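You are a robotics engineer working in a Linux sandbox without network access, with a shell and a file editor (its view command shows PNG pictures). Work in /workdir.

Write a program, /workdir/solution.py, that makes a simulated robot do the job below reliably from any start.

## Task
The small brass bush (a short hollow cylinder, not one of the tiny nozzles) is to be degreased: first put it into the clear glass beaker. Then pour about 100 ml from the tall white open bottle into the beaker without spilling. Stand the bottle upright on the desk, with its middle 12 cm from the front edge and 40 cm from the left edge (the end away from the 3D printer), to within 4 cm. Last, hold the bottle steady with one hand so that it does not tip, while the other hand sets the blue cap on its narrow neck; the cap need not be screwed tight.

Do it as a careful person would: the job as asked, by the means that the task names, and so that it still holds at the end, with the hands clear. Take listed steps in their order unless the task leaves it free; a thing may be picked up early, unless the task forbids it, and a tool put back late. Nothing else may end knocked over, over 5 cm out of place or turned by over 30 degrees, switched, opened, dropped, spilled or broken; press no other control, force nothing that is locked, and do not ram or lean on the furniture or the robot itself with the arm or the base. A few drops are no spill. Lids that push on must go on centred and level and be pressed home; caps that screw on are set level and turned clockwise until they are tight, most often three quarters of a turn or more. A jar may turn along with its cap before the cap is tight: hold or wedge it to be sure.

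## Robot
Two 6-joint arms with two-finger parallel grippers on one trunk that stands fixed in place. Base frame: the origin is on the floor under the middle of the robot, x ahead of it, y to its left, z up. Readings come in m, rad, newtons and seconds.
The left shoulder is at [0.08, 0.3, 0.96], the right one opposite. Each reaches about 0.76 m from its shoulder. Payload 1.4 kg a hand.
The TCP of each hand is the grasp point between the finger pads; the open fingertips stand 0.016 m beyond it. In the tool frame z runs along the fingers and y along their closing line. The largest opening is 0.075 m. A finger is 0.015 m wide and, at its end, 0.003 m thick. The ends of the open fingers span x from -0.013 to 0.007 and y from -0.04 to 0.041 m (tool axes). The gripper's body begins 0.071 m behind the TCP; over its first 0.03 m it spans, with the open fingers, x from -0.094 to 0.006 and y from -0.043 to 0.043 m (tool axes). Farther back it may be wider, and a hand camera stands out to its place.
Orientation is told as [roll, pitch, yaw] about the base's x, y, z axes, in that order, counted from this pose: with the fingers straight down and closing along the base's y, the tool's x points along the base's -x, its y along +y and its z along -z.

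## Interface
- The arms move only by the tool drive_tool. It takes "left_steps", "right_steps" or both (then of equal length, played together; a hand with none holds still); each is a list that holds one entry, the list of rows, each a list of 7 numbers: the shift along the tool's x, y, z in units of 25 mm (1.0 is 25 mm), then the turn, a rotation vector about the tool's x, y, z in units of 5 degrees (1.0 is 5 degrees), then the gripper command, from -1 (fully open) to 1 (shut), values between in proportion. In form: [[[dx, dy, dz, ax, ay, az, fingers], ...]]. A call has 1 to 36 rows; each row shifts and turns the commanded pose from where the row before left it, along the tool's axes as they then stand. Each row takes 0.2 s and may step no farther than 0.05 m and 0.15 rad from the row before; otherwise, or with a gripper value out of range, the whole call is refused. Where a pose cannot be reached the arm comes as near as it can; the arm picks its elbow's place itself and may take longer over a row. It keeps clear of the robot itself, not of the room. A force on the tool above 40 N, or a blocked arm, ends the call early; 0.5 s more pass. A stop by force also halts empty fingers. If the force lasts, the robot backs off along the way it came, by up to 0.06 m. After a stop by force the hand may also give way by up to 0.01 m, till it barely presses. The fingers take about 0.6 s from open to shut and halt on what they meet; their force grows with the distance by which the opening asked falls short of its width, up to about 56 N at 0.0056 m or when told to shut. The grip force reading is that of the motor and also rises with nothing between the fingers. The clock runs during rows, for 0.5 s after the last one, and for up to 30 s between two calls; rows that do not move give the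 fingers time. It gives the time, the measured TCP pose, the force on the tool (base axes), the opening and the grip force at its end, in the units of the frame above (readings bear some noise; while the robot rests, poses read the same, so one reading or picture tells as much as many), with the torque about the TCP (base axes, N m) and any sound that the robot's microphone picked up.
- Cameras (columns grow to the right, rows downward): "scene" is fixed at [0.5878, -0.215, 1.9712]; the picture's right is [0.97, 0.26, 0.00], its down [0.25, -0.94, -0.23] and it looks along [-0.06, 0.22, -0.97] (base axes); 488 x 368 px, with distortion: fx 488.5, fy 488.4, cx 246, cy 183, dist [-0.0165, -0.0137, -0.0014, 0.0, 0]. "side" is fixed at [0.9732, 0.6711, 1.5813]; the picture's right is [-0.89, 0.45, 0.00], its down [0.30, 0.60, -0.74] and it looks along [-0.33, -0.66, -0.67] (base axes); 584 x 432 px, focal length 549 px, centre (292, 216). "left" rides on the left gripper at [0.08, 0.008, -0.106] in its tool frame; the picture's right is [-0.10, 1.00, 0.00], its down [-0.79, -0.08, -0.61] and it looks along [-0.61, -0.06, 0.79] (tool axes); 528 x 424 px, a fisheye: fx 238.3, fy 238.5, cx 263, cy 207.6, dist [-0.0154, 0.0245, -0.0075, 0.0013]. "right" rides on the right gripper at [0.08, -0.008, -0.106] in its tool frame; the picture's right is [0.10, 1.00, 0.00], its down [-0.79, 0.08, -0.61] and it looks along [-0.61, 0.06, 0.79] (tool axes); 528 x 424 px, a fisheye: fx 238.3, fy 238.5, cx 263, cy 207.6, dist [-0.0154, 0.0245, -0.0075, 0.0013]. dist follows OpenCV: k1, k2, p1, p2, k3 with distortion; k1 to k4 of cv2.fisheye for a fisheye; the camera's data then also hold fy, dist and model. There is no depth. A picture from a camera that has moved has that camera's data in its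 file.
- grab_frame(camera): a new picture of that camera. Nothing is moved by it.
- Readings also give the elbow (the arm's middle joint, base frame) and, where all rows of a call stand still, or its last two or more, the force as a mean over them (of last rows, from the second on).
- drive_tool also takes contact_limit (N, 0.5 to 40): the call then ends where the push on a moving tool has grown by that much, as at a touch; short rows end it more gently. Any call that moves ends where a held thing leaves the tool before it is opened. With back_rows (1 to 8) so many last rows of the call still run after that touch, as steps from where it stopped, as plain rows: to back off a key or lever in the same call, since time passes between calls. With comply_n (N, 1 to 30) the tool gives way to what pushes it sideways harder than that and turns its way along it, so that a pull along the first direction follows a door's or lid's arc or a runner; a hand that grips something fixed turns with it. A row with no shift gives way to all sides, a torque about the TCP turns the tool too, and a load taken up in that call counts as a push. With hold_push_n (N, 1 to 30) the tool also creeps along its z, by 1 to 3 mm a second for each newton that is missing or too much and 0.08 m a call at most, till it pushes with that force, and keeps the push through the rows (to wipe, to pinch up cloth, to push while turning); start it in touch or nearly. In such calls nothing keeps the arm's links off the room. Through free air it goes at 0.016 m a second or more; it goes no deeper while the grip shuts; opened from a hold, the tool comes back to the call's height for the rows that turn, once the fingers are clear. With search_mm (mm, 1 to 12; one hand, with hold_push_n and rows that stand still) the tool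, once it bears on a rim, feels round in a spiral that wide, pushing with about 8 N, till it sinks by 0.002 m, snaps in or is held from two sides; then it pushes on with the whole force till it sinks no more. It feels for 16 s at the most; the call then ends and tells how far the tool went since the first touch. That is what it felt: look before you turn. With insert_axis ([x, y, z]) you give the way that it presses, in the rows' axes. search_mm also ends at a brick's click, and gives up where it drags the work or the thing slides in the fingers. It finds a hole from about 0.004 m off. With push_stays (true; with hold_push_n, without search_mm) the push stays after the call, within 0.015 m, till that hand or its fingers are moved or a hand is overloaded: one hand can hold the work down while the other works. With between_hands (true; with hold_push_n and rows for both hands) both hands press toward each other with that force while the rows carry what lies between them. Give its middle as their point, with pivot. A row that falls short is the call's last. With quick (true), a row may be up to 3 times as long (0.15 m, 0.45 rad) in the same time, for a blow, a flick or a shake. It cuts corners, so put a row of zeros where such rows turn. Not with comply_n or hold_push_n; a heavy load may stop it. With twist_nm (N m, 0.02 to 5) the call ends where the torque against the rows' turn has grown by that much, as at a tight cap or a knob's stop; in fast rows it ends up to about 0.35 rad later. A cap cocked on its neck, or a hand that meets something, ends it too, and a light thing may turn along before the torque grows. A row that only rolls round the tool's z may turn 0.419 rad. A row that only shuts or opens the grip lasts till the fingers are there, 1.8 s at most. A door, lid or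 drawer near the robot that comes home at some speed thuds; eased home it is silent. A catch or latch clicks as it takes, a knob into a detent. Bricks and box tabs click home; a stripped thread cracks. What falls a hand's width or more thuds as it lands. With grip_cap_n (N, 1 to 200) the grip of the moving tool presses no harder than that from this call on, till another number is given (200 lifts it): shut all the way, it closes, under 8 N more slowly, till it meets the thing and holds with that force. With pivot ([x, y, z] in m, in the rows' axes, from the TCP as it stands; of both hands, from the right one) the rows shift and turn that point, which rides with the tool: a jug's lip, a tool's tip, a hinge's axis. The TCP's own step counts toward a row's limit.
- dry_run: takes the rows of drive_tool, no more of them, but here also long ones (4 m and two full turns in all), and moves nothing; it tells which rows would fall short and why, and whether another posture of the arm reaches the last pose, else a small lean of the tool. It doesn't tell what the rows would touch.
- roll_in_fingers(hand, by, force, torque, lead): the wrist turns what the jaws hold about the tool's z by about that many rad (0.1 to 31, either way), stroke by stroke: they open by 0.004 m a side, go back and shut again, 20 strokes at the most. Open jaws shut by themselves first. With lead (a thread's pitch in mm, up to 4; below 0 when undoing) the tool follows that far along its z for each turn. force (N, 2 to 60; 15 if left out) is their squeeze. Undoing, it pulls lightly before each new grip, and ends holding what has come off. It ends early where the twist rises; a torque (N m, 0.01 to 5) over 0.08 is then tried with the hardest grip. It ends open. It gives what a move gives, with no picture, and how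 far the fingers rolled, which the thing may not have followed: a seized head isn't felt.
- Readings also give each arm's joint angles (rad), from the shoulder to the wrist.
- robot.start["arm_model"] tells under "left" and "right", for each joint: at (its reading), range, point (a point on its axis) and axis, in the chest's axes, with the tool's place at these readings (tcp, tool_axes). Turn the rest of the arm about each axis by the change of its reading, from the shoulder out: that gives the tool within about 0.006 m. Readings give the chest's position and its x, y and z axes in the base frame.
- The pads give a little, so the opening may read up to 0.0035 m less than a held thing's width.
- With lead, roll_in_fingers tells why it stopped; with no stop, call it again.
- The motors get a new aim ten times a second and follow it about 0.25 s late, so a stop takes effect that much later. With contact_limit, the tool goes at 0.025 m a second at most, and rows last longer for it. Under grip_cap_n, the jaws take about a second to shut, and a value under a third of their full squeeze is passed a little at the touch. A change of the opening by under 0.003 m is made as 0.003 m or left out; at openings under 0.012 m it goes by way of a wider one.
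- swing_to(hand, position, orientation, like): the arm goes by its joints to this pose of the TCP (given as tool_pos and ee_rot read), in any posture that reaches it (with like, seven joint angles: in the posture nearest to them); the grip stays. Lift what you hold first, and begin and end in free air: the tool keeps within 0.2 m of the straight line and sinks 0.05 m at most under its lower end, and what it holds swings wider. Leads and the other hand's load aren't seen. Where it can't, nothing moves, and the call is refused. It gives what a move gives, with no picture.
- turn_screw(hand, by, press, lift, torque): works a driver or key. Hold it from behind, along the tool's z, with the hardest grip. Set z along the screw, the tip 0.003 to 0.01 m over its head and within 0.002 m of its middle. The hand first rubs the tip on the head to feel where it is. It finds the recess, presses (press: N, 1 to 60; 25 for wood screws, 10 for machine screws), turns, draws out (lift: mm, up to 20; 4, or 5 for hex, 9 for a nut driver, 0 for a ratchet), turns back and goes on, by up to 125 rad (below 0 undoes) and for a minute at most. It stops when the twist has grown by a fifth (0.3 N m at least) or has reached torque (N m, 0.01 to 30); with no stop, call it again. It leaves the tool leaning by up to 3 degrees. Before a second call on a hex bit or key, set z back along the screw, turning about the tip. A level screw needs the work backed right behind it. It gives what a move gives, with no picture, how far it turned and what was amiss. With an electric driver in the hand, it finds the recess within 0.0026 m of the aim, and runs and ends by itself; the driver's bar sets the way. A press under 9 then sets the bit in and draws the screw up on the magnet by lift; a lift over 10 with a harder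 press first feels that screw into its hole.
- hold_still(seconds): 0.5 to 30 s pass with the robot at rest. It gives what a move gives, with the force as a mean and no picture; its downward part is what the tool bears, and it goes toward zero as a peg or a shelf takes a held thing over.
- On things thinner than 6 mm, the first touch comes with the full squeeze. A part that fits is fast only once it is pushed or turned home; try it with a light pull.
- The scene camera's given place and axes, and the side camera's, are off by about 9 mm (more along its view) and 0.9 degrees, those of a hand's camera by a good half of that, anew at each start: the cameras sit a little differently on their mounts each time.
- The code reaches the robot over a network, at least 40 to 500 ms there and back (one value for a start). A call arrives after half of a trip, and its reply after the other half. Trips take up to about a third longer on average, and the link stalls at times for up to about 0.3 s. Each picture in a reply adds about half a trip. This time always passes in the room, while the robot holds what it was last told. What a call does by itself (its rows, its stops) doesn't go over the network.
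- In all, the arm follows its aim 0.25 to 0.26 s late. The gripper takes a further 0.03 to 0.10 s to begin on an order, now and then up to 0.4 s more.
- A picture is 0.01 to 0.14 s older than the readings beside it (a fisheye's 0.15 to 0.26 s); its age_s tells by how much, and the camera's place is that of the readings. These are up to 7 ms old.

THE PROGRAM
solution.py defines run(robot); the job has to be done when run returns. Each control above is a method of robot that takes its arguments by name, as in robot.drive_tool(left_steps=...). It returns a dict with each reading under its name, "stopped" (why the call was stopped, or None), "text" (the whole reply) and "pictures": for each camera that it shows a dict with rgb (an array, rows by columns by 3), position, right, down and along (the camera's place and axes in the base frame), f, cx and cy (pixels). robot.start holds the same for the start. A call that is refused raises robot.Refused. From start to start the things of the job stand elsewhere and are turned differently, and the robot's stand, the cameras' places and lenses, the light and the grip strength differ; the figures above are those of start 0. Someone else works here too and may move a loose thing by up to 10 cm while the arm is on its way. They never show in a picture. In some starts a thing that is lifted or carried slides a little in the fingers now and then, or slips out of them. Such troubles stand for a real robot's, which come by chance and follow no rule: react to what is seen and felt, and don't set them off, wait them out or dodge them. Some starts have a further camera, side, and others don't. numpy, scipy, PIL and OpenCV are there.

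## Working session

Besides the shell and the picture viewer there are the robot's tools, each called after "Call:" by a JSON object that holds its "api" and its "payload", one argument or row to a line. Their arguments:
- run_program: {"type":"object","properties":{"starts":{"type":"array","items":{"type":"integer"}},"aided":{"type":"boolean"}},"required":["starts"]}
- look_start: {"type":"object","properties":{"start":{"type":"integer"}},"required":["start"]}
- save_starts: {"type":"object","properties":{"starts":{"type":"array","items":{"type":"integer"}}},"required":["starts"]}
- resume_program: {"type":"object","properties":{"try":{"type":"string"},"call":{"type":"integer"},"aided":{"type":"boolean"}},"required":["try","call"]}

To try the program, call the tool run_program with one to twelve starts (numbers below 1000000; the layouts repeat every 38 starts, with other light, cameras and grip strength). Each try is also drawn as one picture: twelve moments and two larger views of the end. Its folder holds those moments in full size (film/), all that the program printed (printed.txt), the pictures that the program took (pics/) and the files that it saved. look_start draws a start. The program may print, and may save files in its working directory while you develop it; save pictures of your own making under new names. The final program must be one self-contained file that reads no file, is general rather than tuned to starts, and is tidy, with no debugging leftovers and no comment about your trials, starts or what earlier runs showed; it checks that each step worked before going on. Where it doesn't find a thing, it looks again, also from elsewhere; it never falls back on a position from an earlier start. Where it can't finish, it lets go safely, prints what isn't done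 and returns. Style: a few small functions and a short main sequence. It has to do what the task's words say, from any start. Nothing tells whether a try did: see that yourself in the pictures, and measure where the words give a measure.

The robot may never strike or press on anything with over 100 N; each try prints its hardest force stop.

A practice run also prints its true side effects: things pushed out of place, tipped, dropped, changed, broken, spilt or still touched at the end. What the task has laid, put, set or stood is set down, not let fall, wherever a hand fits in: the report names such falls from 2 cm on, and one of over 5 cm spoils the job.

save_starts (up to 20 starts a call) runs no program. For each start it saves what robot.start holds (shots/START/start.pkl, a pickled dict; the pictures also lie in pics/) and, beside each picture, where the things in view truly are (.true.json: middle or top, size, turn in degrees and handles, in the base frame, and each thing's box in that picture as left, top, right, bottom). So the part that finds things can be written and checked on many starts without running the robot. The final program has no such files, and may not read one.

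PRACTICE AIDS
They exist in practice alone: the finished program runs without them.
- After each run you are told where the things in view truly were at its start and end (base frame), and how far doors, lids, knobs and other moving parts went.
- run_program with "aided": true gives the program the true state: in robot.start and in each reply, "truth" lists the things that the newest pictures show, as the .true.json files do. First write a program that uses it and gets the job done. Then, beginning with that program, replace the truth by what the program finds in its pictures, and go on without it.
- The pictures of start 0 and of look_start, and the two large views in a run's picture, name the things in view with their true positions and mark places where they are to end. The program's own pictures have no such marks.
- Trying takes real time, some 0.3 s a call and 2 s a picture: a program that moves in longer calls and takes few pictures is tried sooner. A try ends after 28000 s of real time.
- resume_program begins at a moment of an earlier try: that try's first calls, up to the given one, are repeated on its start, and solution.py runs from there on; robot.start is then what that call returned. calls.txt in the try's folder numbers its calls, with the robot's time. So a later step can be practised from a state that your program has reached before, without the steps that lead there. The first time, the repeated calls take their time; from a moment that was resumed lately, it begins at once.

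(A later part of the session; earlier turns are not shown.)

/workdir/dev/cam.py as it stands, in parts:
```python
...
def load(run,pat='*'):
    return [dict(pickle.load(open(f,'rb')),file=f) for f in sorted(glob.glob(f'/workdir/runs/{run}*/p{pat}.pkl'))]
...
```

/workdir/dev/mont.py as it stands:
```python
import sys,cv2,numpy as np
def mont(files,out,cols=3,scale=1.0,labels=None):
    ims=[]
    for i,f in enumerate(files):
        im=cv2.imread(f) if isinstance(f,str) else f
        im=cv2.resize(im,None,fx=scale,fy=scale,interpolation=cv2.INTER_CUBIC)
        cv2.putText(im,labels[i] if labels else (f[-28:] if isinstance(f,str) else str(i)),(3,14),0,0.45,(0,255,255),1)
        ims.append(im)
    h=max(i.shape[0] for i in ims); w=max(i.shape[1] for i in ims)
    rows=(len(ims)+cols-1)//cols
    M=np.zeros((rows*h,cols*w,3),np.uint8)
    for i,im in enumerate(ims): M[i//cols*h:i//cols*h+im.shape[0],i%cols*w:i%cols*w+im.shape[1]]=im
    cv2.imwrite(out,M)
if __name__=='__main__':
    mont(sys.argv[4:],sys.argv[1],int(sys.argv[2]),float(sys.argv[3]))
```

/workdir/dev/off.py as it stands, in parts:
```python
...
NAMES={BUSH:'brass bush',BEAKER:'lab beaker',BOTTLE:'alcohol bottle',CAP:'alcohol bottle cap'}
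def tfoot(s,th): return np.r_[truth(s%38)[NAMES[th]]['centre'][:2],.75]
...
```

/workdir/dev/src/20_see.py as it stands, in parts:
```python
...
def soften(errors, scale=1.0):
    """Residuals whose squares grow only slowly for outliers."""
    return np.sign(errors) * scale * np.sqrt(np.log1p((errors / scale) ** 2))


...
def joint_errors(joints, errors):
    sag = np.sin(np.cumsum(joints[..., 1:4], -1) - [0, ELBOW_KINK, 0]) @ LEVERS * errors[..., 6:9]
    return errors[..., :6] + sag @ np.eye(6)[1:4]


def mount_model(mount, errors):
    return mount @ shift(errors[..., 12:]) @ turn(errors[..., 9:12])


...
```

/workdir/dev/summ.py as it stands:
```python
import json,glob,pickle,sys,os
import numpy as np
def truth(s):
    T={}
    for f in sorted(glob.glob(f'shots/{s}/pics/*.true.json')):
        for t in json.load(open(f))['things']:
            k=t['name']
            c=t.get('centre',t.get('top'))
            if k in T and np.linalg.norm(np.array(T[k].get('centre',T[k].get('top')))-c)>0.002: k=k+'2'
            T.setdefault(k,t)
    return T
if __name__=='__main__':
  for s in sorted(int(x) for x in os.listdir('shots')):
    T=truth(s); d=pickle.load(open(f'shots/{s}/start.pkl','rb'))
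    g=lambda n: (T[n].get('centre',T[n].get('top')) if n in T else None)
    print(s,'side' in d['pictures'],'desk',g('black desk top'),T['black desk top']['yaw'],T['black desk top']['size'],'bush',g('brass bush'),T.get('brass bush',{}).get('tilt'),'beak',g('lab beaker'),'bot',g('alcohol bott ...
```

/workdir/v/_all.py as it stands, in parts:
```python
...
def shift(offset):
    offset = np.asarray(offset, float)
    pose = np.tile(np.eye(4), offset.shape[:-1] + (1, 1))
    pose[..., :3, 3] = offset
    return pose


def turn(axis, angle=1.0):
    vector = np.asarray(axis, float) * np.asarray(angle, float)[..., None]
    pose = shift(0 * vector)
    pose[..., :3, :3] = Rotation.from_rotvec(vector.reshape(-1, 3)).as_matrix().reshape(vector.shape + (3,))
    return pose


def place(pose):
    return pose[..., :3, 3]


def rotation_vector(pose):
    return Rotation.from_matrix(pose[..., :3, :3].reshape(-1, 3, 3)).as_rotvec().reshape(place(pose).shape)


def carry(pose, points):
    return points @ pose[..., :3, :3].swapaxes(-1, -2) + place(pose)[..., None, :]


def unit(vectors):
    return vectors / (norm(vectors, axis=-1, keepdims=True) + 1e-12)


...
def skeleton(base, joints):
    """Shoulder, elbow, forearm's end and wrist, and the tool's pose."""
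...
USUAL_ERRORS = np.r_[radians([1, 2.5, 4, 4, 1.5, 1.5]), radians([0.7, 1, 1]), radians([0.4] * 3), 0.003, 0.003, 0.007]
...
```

```bash
cd /workdir; cat > dev/variants.py <<'E'
from off import *
D=pickle.load(open('v/truecams.pkl','rb'))
r=radians
def model(x,q,base,mount,var):
    e=x[:15]; dq=joint_errors(q,e); k=15
    if 'gain' in var: dq=dq+x[k:k+6]*(q-[0,.8,1.5,.5,0,0]); k+=6
    if 'harm' in var: dq=dq+x[k:k+6]*np.sin(q)+x[k+6:k+12]*np.cos(q); k+=12
    if 'harm2' in var: dq=dq+x[k:k+6]*np.sin(2*q)+x[k+6:k+12]*np.cos(2*q); k+=12
    T=skeleton(base,q+dq)[1]
    if 'base' in var: T=shift(x[k:k+3])@T; k+=3
    if 'tilt' in var: T=shift(base)@turn(np.r_[x[k:k+2],0])@shift(-base)@T; k+=2
    if 'tool' in var: T=T@shift(x[k:k+3])@turn(x[k+3:k+6]); k+=6
    return T@mount_model(mount,e)
PR={'gain':[.03]*6,'harm':[.02]*12,'harm2':[.01]*12,'base':[.01]*3,'tilt':[.02]*2,'tool':[.005]*3+[.03]*3}
def fit(vs,var,P0):
    vs=[v for v in vs if v['n']>=3]
    q=np.array([v['q'] for v in vs]); C=np.array([v['cam'] for v in vs]); I=np.array([v['info'] for v in vs])
    pr=np.concatenate([P0]+[PR[k] for k in ('gain','harm','harm2','base','tilt','tool') if k in var])
    tips=vs[0]['tips']
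    def err(x):
        M=model(x,q,vs[0]['base'],vs[0]['mount'],var)
        return np.c_[place(M)-place(C),rotation_vector(inv(C)@M)]
    def res(x):
        e=err(x); m=np.einsum('nij,nj->ni',I,e)
        L=inv(mount_model(vs[0]['mount'],x[:15]))
        t=[800*(unit(carry(L,np.array([p]))[0])-ray) for p,ray in tips]
        return np.concatenate([soften(m.ravel()/2,2),x/pr]+t)
    o=least_squares(res,0*pr,x_scale=pr,method='lm'); return o.x,2*o.cost,len(vs),err(o.x)
if __name__=='__main__':
  P0=USUAL_ERRORS.copy(); P0[4:6]=r(3.5); P0[0]=r(2)
  VAR=[(),('base',),('tilt',),('tool',),('gain',),('harm',),('harm2',),('base','tilt'),('base','gain'),('base','tilt','tool','gain','harm2')]
  print(VAR); tot=0
  for k,vs in D.items():
    if sum(v['n']>=3 for v in vs)<4: continue
    o=[fit(vs,v,P0) for v in VAR]; c=np.array([a[1] for a in o]); tot=tot+c
    print(k,o[0][2],c.round(),'q',np.degrees(o[0][0][:12]),o[0][0][12:15]*1e3)
  print(tot)
E
time python3 dev/variants.py
```

```text
[(), ('base',), ('tilt',), ('tool',), ('gain',), ('harm',), ('harm2',), ('base', 'tilt'), ('base', 'gain'), ('base', 'tilt', 'tool', 'gain', 'harm2')]
(9, 'left') 4 [996.0 963.0 993.0 965.0 977.0 977.0 975.0 961.0 958.0 929.0] q [  0.2  -5.5   4.9  -5.4   1.2 -12.4   1.4   0.2  -0.9  -0.7  -1.6   5.4] [ -2.1   1.2  -3.2]
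(9, 'right') 6 [ 53.0  25.0  49.0  29.0  40.0  36.0  35.0  16.0  13.0   8.0] q [  0.3  -2.0   1.1  -2.1  -0.1   0.5   0.8  -0.3   0.0  -0.6  -0.1   0.2] [ -1.9  -4.1  -6.1]
(11, 'left') 5 [ 62.0  49.0  43.0  45.0  48.0  44.0  43.0  25.0  45.0  20.0] q [  1.0  -1.2   1.1  -0.6   2.5  -2.5   0.8  -0.1   0.7  -1.0   0.2  -0.2] [ -0.9   1.8   2.4]
(13, 'left') 5 [ 50.0  36.0  48.0  30.0  41.0  41.0  39.0  33.0  30.0  22.0] q [  0.1   0.3  -0.8   0.4  -0.8  -1.8   0.2   0.3   0.4  -0.4  -0.5  -0.3] [ -4.1  -5.2  -3.1]
(13, 'right') 4 [ 20.0  16.0  13.0  16.0  15.0  15.0  15.0  10.0  12.0   6.0] q [  0.1   0.3  -0.3   0.0   0.4  -1.7   0.3  -0.2   0.7   0.1  -0.2   0.3] [  1.4  -3.9  -6.7]
(17, 'right') 4 [576.0 543.0 572.0 529.0 560.0 562.0 562.0 533.0 539.0 523.0] q [  1.3  -3.7   3.2  -4.0  -0.3  -8.4   0.7   0.7  -0.4   0.4  -2.2   4.3] [  5.1   1.6  -1.1]
(26, 'left') 4 [ 46.0  36.0  40.0  34.0  42.0  38.0  34.0  29.0  33.0  23.0] q [ -0.1  -0.6   0.1  -0.9  -1.1  -2.7   0.3   0.6   0.7  -0.2   0.1   0.5] [ -0.3   4.6  -1.7]
(30, 'left') 6 [ 64.0  43.0  60.0  42.0  35.0  34.0  34.0  42.0  27.0  22.0] q [ -0.7  -1.4   1.3  -1.4  -1.1  -1.8   0.6  -0.5  -0.1  -0.6   0.5  -0.1] [  0.1   1.3   4.9]
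(30, 'right') 6 [100.0  38.0 102.0  54.0  72.0  74.0  73.0  30.0  26.0  18.0] q [  0.8  -2.9   3.7  -3.5  -1.0  -3.9   0.9  -1.4   0.2  -0.7  -0.2  -0.2] [ -4.0  -4.1  -8.2]
(32, 'left') 4 [ 36.0  11.0  24.0  29.0  11.0  11.0  11.0   9.0   8.0   7.0] q [ -1.0   2.1  -2.2   2.3  -3.8   0.9  -0.3   0.2   0.4   0.4  -0.0  -0.1] [  0.2  -2.3  -1.1]
(32, 'right') 5 [3535.0 3509.0 3534.0 3521.0 3522.0 3526.0 3526.0 3501.0 3498.0 3493.0] q [ -0.7   2.5  -5.7   7.2   0.3   1.8   0.6  -0.1   0.6   0.3   0.4   0.4] [ -2.7  -2.1  14.5]
(8, 'left') 4 [ 21.0  16.0  18.0  16.0  17.0  17.0  17.0  14.0  15.0  13.0] q [  0.1   0.9  -1.1   2.2  -1.7  -3.1   0.0   0.3   1.1   0.1  -0.0  -0.2] [ -1.1  -0.6  -7.8]
(23, 'left') 6 [ 34.0  27.0  33.0  31.0  29.0  28.0  26.0  26.0  25.0  21.0] q [  0.6  -1.3   1.4  -0.4   1.6  -1.5   0.5  -0.3  -0.1  -0.0   0.4  -0.3] [  0.9   1.1  -1.5]
(23, 'right') 4 [ 49.0  31.0  47.0  38.0  38.0  36.0  35.0  27.0  20.0  19.0] q [  1.5  -3.5   2.9  -3.2   2.2   0.7   1.1  -0.6  -0.2  -0.6   0.1  -0.4] [  2.1  -0.5  -7.5]
(0, 'left') 5 [ 52.0  19.0  42.0  43.0  22.0  21.0  21.0  18.0  16.0  14.0] q [ -0.4   0.9  -0.6   1.6  -1.9   0.9  -0.5   0.5   0.3   0.6   0.2   0.0] [ -3.8  -7.1   7.2]
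(0, 'right') 5 [ 40.0  14.0  32.0  30.0  22.0  22.0  22.0  12.0  12.0   8.0] q [ -0.4   0.6  -1.5   1.1   0.3   0.1  -0.2   1.0   1.1  -0.2  -0.0   0.1] [ -1.3   2.9  17.0]
(2, 'left') 8 [ 76.0  59.0  56.0  74.0  53.0  50.0  43.0  42.0  47.0  29.0] q [  0.3  -0.1  -0.4   1.5  -0.3   2.6   0.6  -0.4   0.2   0.2  -0.4  -0.1] [ -0.9  -3.3   0.4]
(2, 'right') 4 [ 31.0  20.0  20.0  20.0  17.0  18.0  17.0  14.0  15.0  12.0] q [ -1.9   1.2  -2.7   2.7  -3.0   2.1   0.4   0.3   1.9  -0.4  -0.6  -0.2] [ -1.4   0.3   3.5]
(3, 'left') 9 [ 83.0  55.0  82.0  70.0  74.0  73.0  69.0  48.0  49.0  32.0] q [  0.8   0.3  -1.6   3.8   1.2   1.6   0.6   0.0   0.6   0.0  -0.2  -0.4] [ -4.4  -7.8   8.9]
(3, 'right') 8 [ 98.0  67.0  87.0  93.0  85.0  73.0  72.0  46.0  57.0  29.0] q [  1.6  -2.6   2.8  -6.1   0.6   0.1   0.6   0.1   0.6  -0.0   0.1  -0.1] [  0.9   0.4 -17.7]
(5, 'left') 12 [ 59.0  57.0  48.0  53.0  54.0  47.0  44.0  45.0  53.0  29.0] q [ -0.6  -0.7  -0.6  -0.6  -1.6  -1.3   0.4   0.5   0.3   0.1   0.4   0.5] [  2.4   1.6   2.2]
(5, 'right') 9 [ 76.0  63.0  57.0  60.0  60.0  52.0  47.0  45.0  53.0  21.0] q [ -0.1   1.7  -3.4   2.5   0.2  -1.1  -0.1   0.9   0.5  -0.7  -0.4  -0.6] [  2.1  -0.0   9.3]
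[6157.3 5696.7 6001.6 5819.6 5834.6 5793.8 5760.0 5525.1 5552.0 5297.6]
real	0m54.207s
user	0m54.273s
sys	0m0.049s
```

```bash
cd /workdir; cat > dev/t.py <<'E'
from variants import *
for k in [(9,'left'),(17,'right'),(32,'right'),(30,'right'),(3,'right'),(3,'left'),(23,'right')]:
    vs=D[k]; print(k)
    L=inv(vs[0]['mount'])
    print(' tips',[ (240*(unit(carry(L,np.array([p]))[0])-ray)).round(1) for p,ray in vs[0]['tips']])
    for v in vs:
        if v['n']<3: continue
        T=skeleton(v['base'],v['q'])[1]; Tt=v['cam']@inv(v['mount'])
        print('  q',np.degrees(v['q']),'dp base',(place(Tt)-place(T))*1e3,'dp tool',place(inv(T)@Tt)*1e3,'rot tool',np.degrees(rotation_vector(inv(T)@Tt)),'base',np.degrees(rotation_vector(Tt@inv(T))))
E
python3 dev/t.py
```

```text
(9, 'left')
 tips [array([ -4.0,  15.5,   3.8]), array([ -8.8,   1.5,  -2.1]), array([ -7.9,   0.9,   0.2]), array([ -7.9,   1.1,   0.2])]
  q [-38.6  34.3  56.1  72.3  -9.4 -27.1] dp base [ -4.8 -18.8   6.7] dp tool [ -0.9 -19.3  -6.8] rot tool [  1.1  -5.0  -8.4] base [ -4.7  -4.3   7.5]
  q [-23.0  32.6  63.8  46.6 -13.6 -18.4] dp base [ -5.3 -10.7  13.8] dp tool [ -4.6 -10.9 -13.9] rot tool [  1.0  -4.9  -8.6] base [ -6.2  -4.8   6.1]
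  q [-34.4  39.8  60.2  71.0  -0.9  -3.7] dp base [ -6.7 -15.3   2.0] dp tool [ -2.3 -16.6  -1.8] rot tool [ -0.7  -5.1  -7.7] base [ -3.1  -4.2   7.7]
  q [-37.9   3.4 111.1  20.4  -5.4  -5.8] dp base [-12.1 -12.8  14.3] dp tool [ -7.2 -17.2 -12.9] rot tool [ -0.3  -5.1  -7.5] base [ -6.9  -1.8   5.5]
(17, 'right')
 tips [array([  2.1,  -1.4,  -0.2]), array([  0.4,   9.8,   1.0]), array([  0.3,  -2.8,  -0.3]), array([  2.1,  -1.4,  -0.2]), array([  2.1,  -0.9,  -0.1])]
  q [ 33.3  -0.9  99.4  71.8   2.6  17.9] dp base [ -4.3   4.9   3.5] dp tool [  2.2   5.9  -3.9] rot tool [ -2.2  -2.6  -4.5] base [  2.1  -2.1   4.8]
  q [ 38.8  32.7  57.7  70.0   8.8  22.4] dp base [ -4.5   5.8   4.1] dp tool [  1.1   6.8  -4.9] rot tool [ -2.2  -1.9  -4.5] base [  0.8  -1.7   5.0]
  q [ 21.6  37.1  45.2  72.7 -17.6 -34.2] dp base [ -1.2   4.6   6.4] dp tool [ -6.1   3.2  -3.8] rot tool [  0.3  -2.6  -5.5] base [  0.6  -3.9   4.6]
  q [ 48.7  20.0  93.8  25.0  12.5  14.2] dp base [ -7.4   5.3   4.1] dp tool [ -0.0   8.3  -5.6] rot tool [ -1.7  -2.0  -4.7] base [ -0.7  -2.7   4.6]
(32, 'right')
 tips [array([  5.8,   6.3,   0.8]), array([-12.8, -10.4,  -0.6])]
  q [ 39.2  31.9  58.7  68.6   9.1  22.4] dp base [  9.6 -11.7  -9.6] dp tool [ -2.1 -13.8  11.3] rot tool [  2.1   5.1   2.0] base [ -2.5   4.6  -2.7]
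  q [ 21.0  37.7  44.2  73.9 -17.9 -34.6] dp base [ -1.6  -3.2 -10.3] dp tool [  8.2  -0.2   7.1] rot tool [ -3.2   4.4   4.4] base [ -1.3   6.5  -2.3]
  q [ 35.6  41.5  46.8  54.8  11.8  15.9] dp base [  9.3 -10.7 -14.6] dp tool [  4.3 -12.9  15.1] rot tool [  1.3   5.5   1.3] base [ -1.7   5.2  -1.8]
  q [ 35.6  41.5  47.8  54.2  11.9  16.1] dp base [  8.9  -9.7 -15.0] dp tool [  4.6 -11.9  15.4] rot tool [  1.6   5.3   1.6] base [ -1.7   5.1  -2.2]
  q [ 49.0  19.1  89.5  34.7  12.5  14.5] dp base [ 10.5 -11.8  -6.4] dp tool [  1.7 -15.3   7.2] rot tool [  1.1   4.9   1.6] base [ -2.3   4.3  -2.0]
(30, 'right')
 tips [array([ -7.6,  -4.8,  -0.4]), array([ -3.8,  -5.3,   0.6]), array([-10.1,  -5.4,  -3.3]), array([ -7.6,  -5.0,  -0.4])]
  q [ 38.8  32.8  57.0  70.1   9.0  22.2] dp base [ -8.4   0.7   5.9] dp tool [  5.2   2.8  -8.5] rot tool [ -2.2  -3.4  -4.0] base [  1.4  -3.1   4.6]
  q [ 21.4  38.9  42.0  74.8 -17.7 -34.3] dp base [  0.9  -1.3   7.6] dp tool [ -3.2  -1.5  -6.9] rot tool [  1.3  -3.9  -5.9] base [  1.3  -5.5   4.5]
  q [ 35.3  41.6  46.9  54.8  11.9  16.1] dp base [ -7.6  -2.4   6.9] dp tool [  2.0  -0.3 -10.3] rot tool [ -1.9  -3.3  -4.0] base [ -0.1  -3.5   4.3]
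  q [ 35.4  41.6  47.0  54.6  12.1  16.1] dp base [ -7.9  -2.4   6.8] dp tool [  2.2  -0.2 -10.4] rot tool [ -1.8  -3.4  -3.9] base [ -0.1  -3.6   4.2]
  q [ 43.7  55.7  32.7  82.3   2.5  13.1] dp base [ -5.4   0.5   3.3] dp tool [  3.8   3.2  -4.0] rot tool [ -1.7  -3.7  -4.3] base [  2.6  -2.7   4.6]
  q [ 48.9  19.8  93.7  24.9  12.8  13.9] dp base [ -9.1  -1.0   7.5] dp tool [  1.0   3.7 -11.1] rot tool [ -1.4  -3.4  -4.3] base [  0.1  -3.9   4.1]
(3, 'right')
 tips [array([  1.7,  -2.4,  -0.3]), array([  1.8,  -2.4,  -0.3]), array([  1.8,  -2.6,  -0.3]), array([  1.8,  -2.3,  -0.3]), array([  1.7,  -2.3,  -0.3]), array([  1.0,  -1.9,  -0.2]), array([  1.8,  -2.3,  -0.3])]
  q [ -0.3  26.6  92.2  60.5   0.4  -0.3] dp base [ -6.8  -2.1   7.1] dp tool [  6.7  -2.1  -7.2] rot tool [  0.3  -5.9  -1.2] base [ -0.4  -5.9   1.3]
  q [ 20.0   2.0  84.1  75.2   6.2  18.5] dp base [ -9.3   9.9  12.0] dp tool [  4.7  10.1 -14.3] rot tool [ -1.5  -5.2  -0.7] base [  1.2  -5.2   1.2]
  q [ 42.4  21.5  58.3  84.5  13.5  40.9] dp base [-15.7  18.1   8.5] dp tool [ 11.8  18.1 -13.4] rot tool [ -3.0  -4.1  -0.1] base [  2.8  -4.1   1.1]
  q [ 34.6  23.6  60.6  61.3   9.0  12.2] dp base [-18.2  12.7  14.9] dp tool [  1.8  18.0 -19.7] rot tool [ -0.8  -5.1  -1.1] base [  1.7  -4.8   1.4]
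  q [ 35.9  31.8  69.7  29.6   3.9 -45.7] dp base [-16.0   3.8  15.5] dp tool [-11.2   4.5 -19.1] rot tool [  3.6  -3.1  -1.3] base [  1.6  -4.6   0.9]
  q [ 45.8  28.4  65.4  52.1   1.0   1.4] dp base [-17.8  11.0  11.2] dp tool [ -2.0  20.3 -12.2] rot tool [  0.6  -4.7  -1.6] base [  2.2  -4.4   1.0]
  q [ 34.8  23.2  62.8  60.1   7.7  10.9] dp base [-17.2  12.0  13.5] dp tool [  1.8  17.4 -17.8] rot tool [ -0.7  -5.0  -1.2] base [  1.7  -4.7   1.4]
  q [ 19.7   1.3  83.3  75.3   6.6  18.9] dp base [ -9.9  10.6  12.4] dp tool [  4.8  10.6 -15.0] rot tool [ -1.6  -5.3  -1.0] base [  1.1  -5.4   1.5]
(3, 'left')
 tips [array([ -8.8, -12.1,  -1.0]), array([ -8.8, -12.4,  -1.0]), array([ -8.7, -12.4,  -1.0])]
  q [-18.9   3.9  91.1  71.0  -4.9 -18.1] dp base [ -7.2   1.3 -10.1] dp tool [  9.6   1.2   8.0] rot tool [  0.4   3.7   0.8] base [ -0.2   3.7  -0.9]
  q [-41.1  22.0  66.5  78.6 -10.3 -40.0] dp base [ -2.5   7.0 -11.0] dp tool [  5.5   7.1   9.8] rot tool [ -1.3   3.8   1.3] base [  1.6   3.8  -0.9]
  q [-34.2  26.4  65.2  59.8  -7.9 -12.8] dp base [ -4.0   6.1 -15.8] dp tool [ 12.9   4.3  10.9] rot tool [  0.7   4.0   1.4] base [  1.4   3.7  -1.5]
  q [-22.6  31.7  65.4  42.9  -1.5  -2.0] dp base [ -4.1   2.7 -19.3] dp tool [ 16.0   1.2  11.7] rot tool [  1.2   3.6   0.8] base [  0.9   3.5  -1.4]
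  q [-28.2  35.3  69.8  30.1   0.8 -47.4] dp base [ -0.6   2.1 -17.9] dp tool [  8.0  11.2  11.6] rot tool [ -1.8   3.6   0.6] base [  1.3   3.6  -1.5]
  q [-41.4  36.2  60.8  49.2 -32.8 -40.8] dp base [  3.3   8.0 -18.6] dp tool [ 10.0   7.8  16.1] rot tool [ -1.2   3.6   2.9] base [  2.3   4.0  -1.3]
  q [-45.8  31.9  67.8  51.0  -1.2  -1.2] dp base [ -1.1  12.7 -17.8] dp tool [ 17.2   8.2  10.9] rot tool [  1.2   3.7   0.6] base [  2.0   3.2  -1.1]
  q [-34.1  26.5  65.6  59.1  -6.2 -11.3] dp base [ -4.2   5.7 -16.8] dp tool [ 13.5   3.8  11.6] rot tool [  0.9   4.0   1.2] base [  1.3   3.8  -1.5]
  q [-19.5   3.5  90.2  71.2  -5.1 -19.4] dp base [ -6.8   0.1  -8.8] dp tool [  9.0   0.2   6.6] rot tool [  0.2   3.6   1.0] base [  0.0   3.6  -1.0]
(23, 'right')
 tips [array([  3.8,   0.6,   0.1]), array([  6.0,  -0.5,  -1.6]), array([  0.4,  -0.2,   0.1]), array([  3.8,   0.6,   0.1])]
  q [ 38.7  32.5  58.4  69.4   8.5  22.1] dp base [ -7.0   8.1   9.4] dp tool [  0.9   9.6 -10.5] rot tool [  0.3  -4.6  -0.5] base [  0.7  -4.6   0.4]
  q [ 21.5  37.7  44.4  72.9 -17.4 -34.1] dp base [ -6.1   3.7   9.8] dp tool [ -5.1   7.0  -8.5] rot tool [  3.3  -1.9  -2.3] base [ -0.4  -4.4   0.4]
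  q [ 43.8  59.4  25.5  85.8   2.5  13.0] dp base [ -9.4   8.4   6.5] dp tool [  2.7  12.0  -7.1] rot tool [  1.3  -4.5  -1.0] base [  1.1  -4.6   0.8]
  q [ 48.8  19.5  93.8  25.2  13.0  13.8] dp base [-12.2   5.3  12.0] dp tool [ -2.5  10.6 -14.2] rot tool [  0.7  -4.2  -0.3] base [  1.5  -4.0  -0.2]
```

```bash
cd /workdir
cat > dev/t.py <<'E'
from off import *
for k,v in truth(0).items(): print(k,{a:b for a,b in v.items() if a!='box'})
for s in range(38):
    t=truth(s); top=[v for k,v in t.items() if 'top' in v and 'desk' in k]
    c=np.array(top[0]['top'][:2])+[-.3,.38]
    print(s,c*100,' | ',' '.join(th.name[-4:]+str(((tfoot(s,th)[:2]-c)*100).round().astype(int)) for th in NAMES))
E
python3 dev/t.py; python3 dev/mont.py v/a.png 2 1.4 start0/pics/000_scene.png start0/pics/000_side.png
```

```text
brass bush {'name': 'brass bush', 'centre': [0.754, 0.148, 0.758], 'size': [0.016, 0.016, 0.016], 'yaw': 34.0, 'tilt': 0, 'foot_top_z': [0.75, 0.766]}
lab beaker {'name': 'lab beaker', 'centre': [0.525, 0.121, 0.797], 'size': [0.075, 0.071, 0.095], 'yaw': 68.0, 'tilt': 0, 'foot_top_z': [0.75, 0.845]}
alcohol bottle {'name': 'alcohol bottle', 'centre': [0.6, -0.148, 0.827], 'size': [0.066, 0.066, 0.155], 'yaw': -15.0, 'tilt': 0, 'foot_top_z': [0.75, 0.905]}
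black desk top {'name': 'black desk top', 'top': [0.75, -0.08, 0.75], 'size': [0.72, 0.56], 'yaw': -90.0}
alcohol bottle cap {'name': 'alcohol bottle cap', 'centre': [0.566, -0.02, 0.758], 'size': [0.033, 0.033, 0.016], 'yaw': -90.0, 'tilt': 0, 'foot_top_z': [0.75, 0.766]}
sticky note {'name': 'sticky note', 'centre': [0.512, -0.284, 0.754], 'corners': [[0.552, -0.319, 0.754], [0.546, -0.244, 0.754], [0.471, -0.25, 0.753], [0.477, -0.325, 0.753]], 'top_z': 0.754, 'own_corners': [[0.471, -0.25, 0.753], [0.477, -0.325, 0.753], [0.552, -0.319, 0.754], [0.546, -0.244, 0.754]], 'lies_open': 1.0}
sticky note pad {'name': 'sticky note pad', 'centre': [0.511, -0.285, 0.751], 'size': [0.076, 0.076, 0.003], 'yaw': -85.0, 'tilt': 0, 'foot_top_z': [0.75, 0.753]}
rubber grommet {'name': 'rubber grommet', 'centre': [0.58, 0.423, 0.753], 'size': [0.022, 0.032, 0.006], 'yaw': 0.0, 'tilt': 0, 'foot_top_z': [0.75, 0.756]}
pennant key tag {'name': 'pennant key tag', 'centre': [0.608, 0.208, 0.753], 'size': [0.045, 0.058, 0.005], 'yaw': -137.0, 'tilt': 0, 'foot_top_z': [0.75, 0.755]}
spray cap {'name': 'spray cap', 'centre': [0.506, -0.528, 0.764], 'size': [0.019, 0.019, 0.029], 'yaw': -90.0, 'tilt': 0, 'foot_top_z': [0.75, 0.779]}
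spray button {'name': 'spray button', 'centre': [0.678, -0.39, 0.858], 'handles': [[0.678, -0.39, 0.864]], 'moves': 'slides', 'axis': [0.0, 0.0, -1.0], 'now': -0.0, 'shut_open': [0.0, 0.004]}
spray bottle {'name': 'spray bottle', 'centre': [0.678, -0.39, 0.798], 'size': [0.031, 0.031, 0.096], 'yaw': -142.0, 'tilt': 0, 'foot_top_z': [0.75, 0.846]}
pencil {'name': 'pencil', 'centre': [0.677, -0.324, 0.754], 'size': [0.127, 0.007, 0.008], 'yaw': -108.0, 'tilt': 30, 'foot_top_z': [0.748, 0.759]}
printed test tower {'name': 'printed test tower', 'centre': [0.736, -0.338, 0.871], 'size': [0.04, 0.04, 0.242], 'yaw': -82.0, 'tilt': 0, 'foot_top_z': [0.75, 0.992]}
pennant key tag2 {'name': 'pennant key tag', 'centre': [0.7, 0.187, 0.753], 'size': [0.045, 0.058, 0.005], 'yaw': -142.0, 'tilt': 0, 'foot_top_z': [0.75, 0.755]}
nozzle packet {'name': 'nozzle packet', 'centre': [0.718, -0.152, 0.757], 'size': [0.072, 0.064, 0.014], 'yaw': -140.0, 'tilt': 0, 'foot_top_z': [0.75, 0.764]}
0 [ 45.0  30.0]  |  bush[ 30 -15] aker[  8 -18] ttle[ 15 -45] cap[ 12 -32]
1 [ 35.0  30.0]  |  bush[ 32 -15] aker[ 20 -26] ttle[  2 -43] cap[  7 -26]
2 [ 25.0  25.0]  |  bush[ 45 -22] aker[ 18 -25] ttle[  7 -36] cap[ 15 -32]
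3 [ 40.0  30.0]  |  bush[ 32 -11] aker[ 16 -19] ttle[  6 -45] cap[ 13 -32]
4 [ 40.0  30.0]  |  bush[ 30 -15] aker[ 15 -17] ttle[ 13 -39] cap[  7 -26]
5 [ 40.0  30.0]  |  bush[ 26 -36] aker[ 19 -28] ttle[ 15 -40] cap[  7 -35]
6 [ 45.0  30.0]  |  bush[ 27 -19] aker[ 23 -28] ttle[  4 -43] cap[ 11 -32]
7 [ 25.0  25.0]  |  bush[ 41 -22] aker[ 22 -29] ttle[  8 -37] cap[  7 -29]
8 [ 35.0  25.0]  |  bush[ 36 -34] aker[ 12 -30] ttle[ 13 -50] cap[  7 -38]
9 [ 45.0  30.0]  |  bush[ 26 -24] aker[ 12 -21] ttle[  9 -50] cap[ 13 -32]
10 [ 40.0  30.0]  |  bush[ 26 -26] aker[ 19 -20] ttle[  8 -47] cap[  7 -28]
11 [ 15.0  25.0]  |  bush[ 49 -16] aker[ 31 -34] ttle[ 12 -44] cap[ 19 -32]
12 [ 40.0  35.0]  |  bush[ 30 -18] aker[ 25 -31] ttle[ 11 -49] cap[ 14 -32]
13 [ 25.0  35.0]  |  bush[ 49 -30] aker[ 14 -18] ttle[  4 -42] cap[ 18 -32]
14 [ 35.0  25.0]  |  bush[ 20 -14] aker[ 17 -22] ttle[ 11 -44] cap[  7 -29]
15 [ 40.0  35.0]  |  bush[ 36 -12] aker[ 16 -22] ttle[ 13 -40] cap[ 11 -32]
16 [ 35.0  30.0]  |  bush[ 37 -33] aker[ 34 -14] ttle[  5 -45] cap[ 20 -32]
17 [ 30.0  40.0]  |  bush[ 47 -18] aker[ 25 -23] ttle[  3 -32] cap[ 15 -32]
18 [ 35.0  25.0]  |  bush[ 33 -15] aker[ 26 -21] ttle[  4 -38] cap[ 17 -32]
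19 [ 35.0  30.0]  |  bush[ 23 -34] aker[ 20 -22] ttle[ 17 -46] cap[ 10 -32]
20 [ 40.0  25.0]  |  bush[ 22 -27] aker[  9 -22] ttle[  4 -37] cap[ 13 -32]
21 [ 35.0  25.0]  |  bush[ 33 -33] aker[ 21 -20] ttle[ 16 -47] cap[  7 -37]
22 [ 35.0  30.0]  |  bush[ 22 -16] aker[ 10 -23] ttle[  5 -48] cap[  7 -38]
23 [ 45.0  30.0]  |  bush[ 22 -21] aker[ 28 -28] ttle[  4 -33] cap[ 14 -32]
24 [ 35.0  25.0]  |  bush[ 31 -22] aker[ 21 -29] ttle[  5 -41] cap[  7 -29]
25 [ 45.0  35.0]  |  bush[ 32 -18] aker[ 23 -28] ttle[  8 -43] cap[  7 -27]
26 [ 25.0  35.0]  |  bush[ 47 -23] aker[  8 -22] ttle[  9 -47] cap[ 12 -32]
27 [ 35.0  30.0]  |  bush[ 35 -20] aker[ 17 -21] ttle[ 15 -43] cap[  7 -36]
28 [ 40.0  35.0]  |  bush[ 26 -17] aker[ 21 -26] ttle[ 16 -46] cap[  7 -35]
29 [ 35.0  30.0]  |  bush[ 27 -24] aker[ 17 -29] ttle[  7 -46] cap[  7 -36]
30 [ 40.0  35.0]  |  bush[ 35 -24] aker[ 37 -34] ttle[  5 -40] cap[ 19 -32]
31 [ 40.0  25.0]  |  bush[ 26 -24] aker[  6 -23] ttle[  6 -48] cap[  7 -36]
32 [ 40.0  30.0]  |  bush[ 34 -18] aker[ 25 -34] ttle[ 14 -55] cap[ 16 -32]
33 [ 40.0  30.0]  |  bush[ 34 -17] aker[ 23 -26] ttle[ 16 -49] cap[ 13 -32]
34 [ 35.0  30.0]  |  bush[ 40 -17] aker[ 22 -29] ttle[  5 -38] cap[ 14 -32]
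35 [ 30.0  40.0]  |  bush[ 40 -36] aker[ 33 -28] ttle[  5 -33] cap[ 15 -32]
36 [ 20.0  30.0]  |  bush[ 41 -20] aker[ 29 -34] ttle[  7 -45] cap[ 18 -32]
37 [ 35.0  35.0]  |  bush[ 37 -30] aker[ 10 -28] ttle[  8 -50] cap[  7 -38]
```

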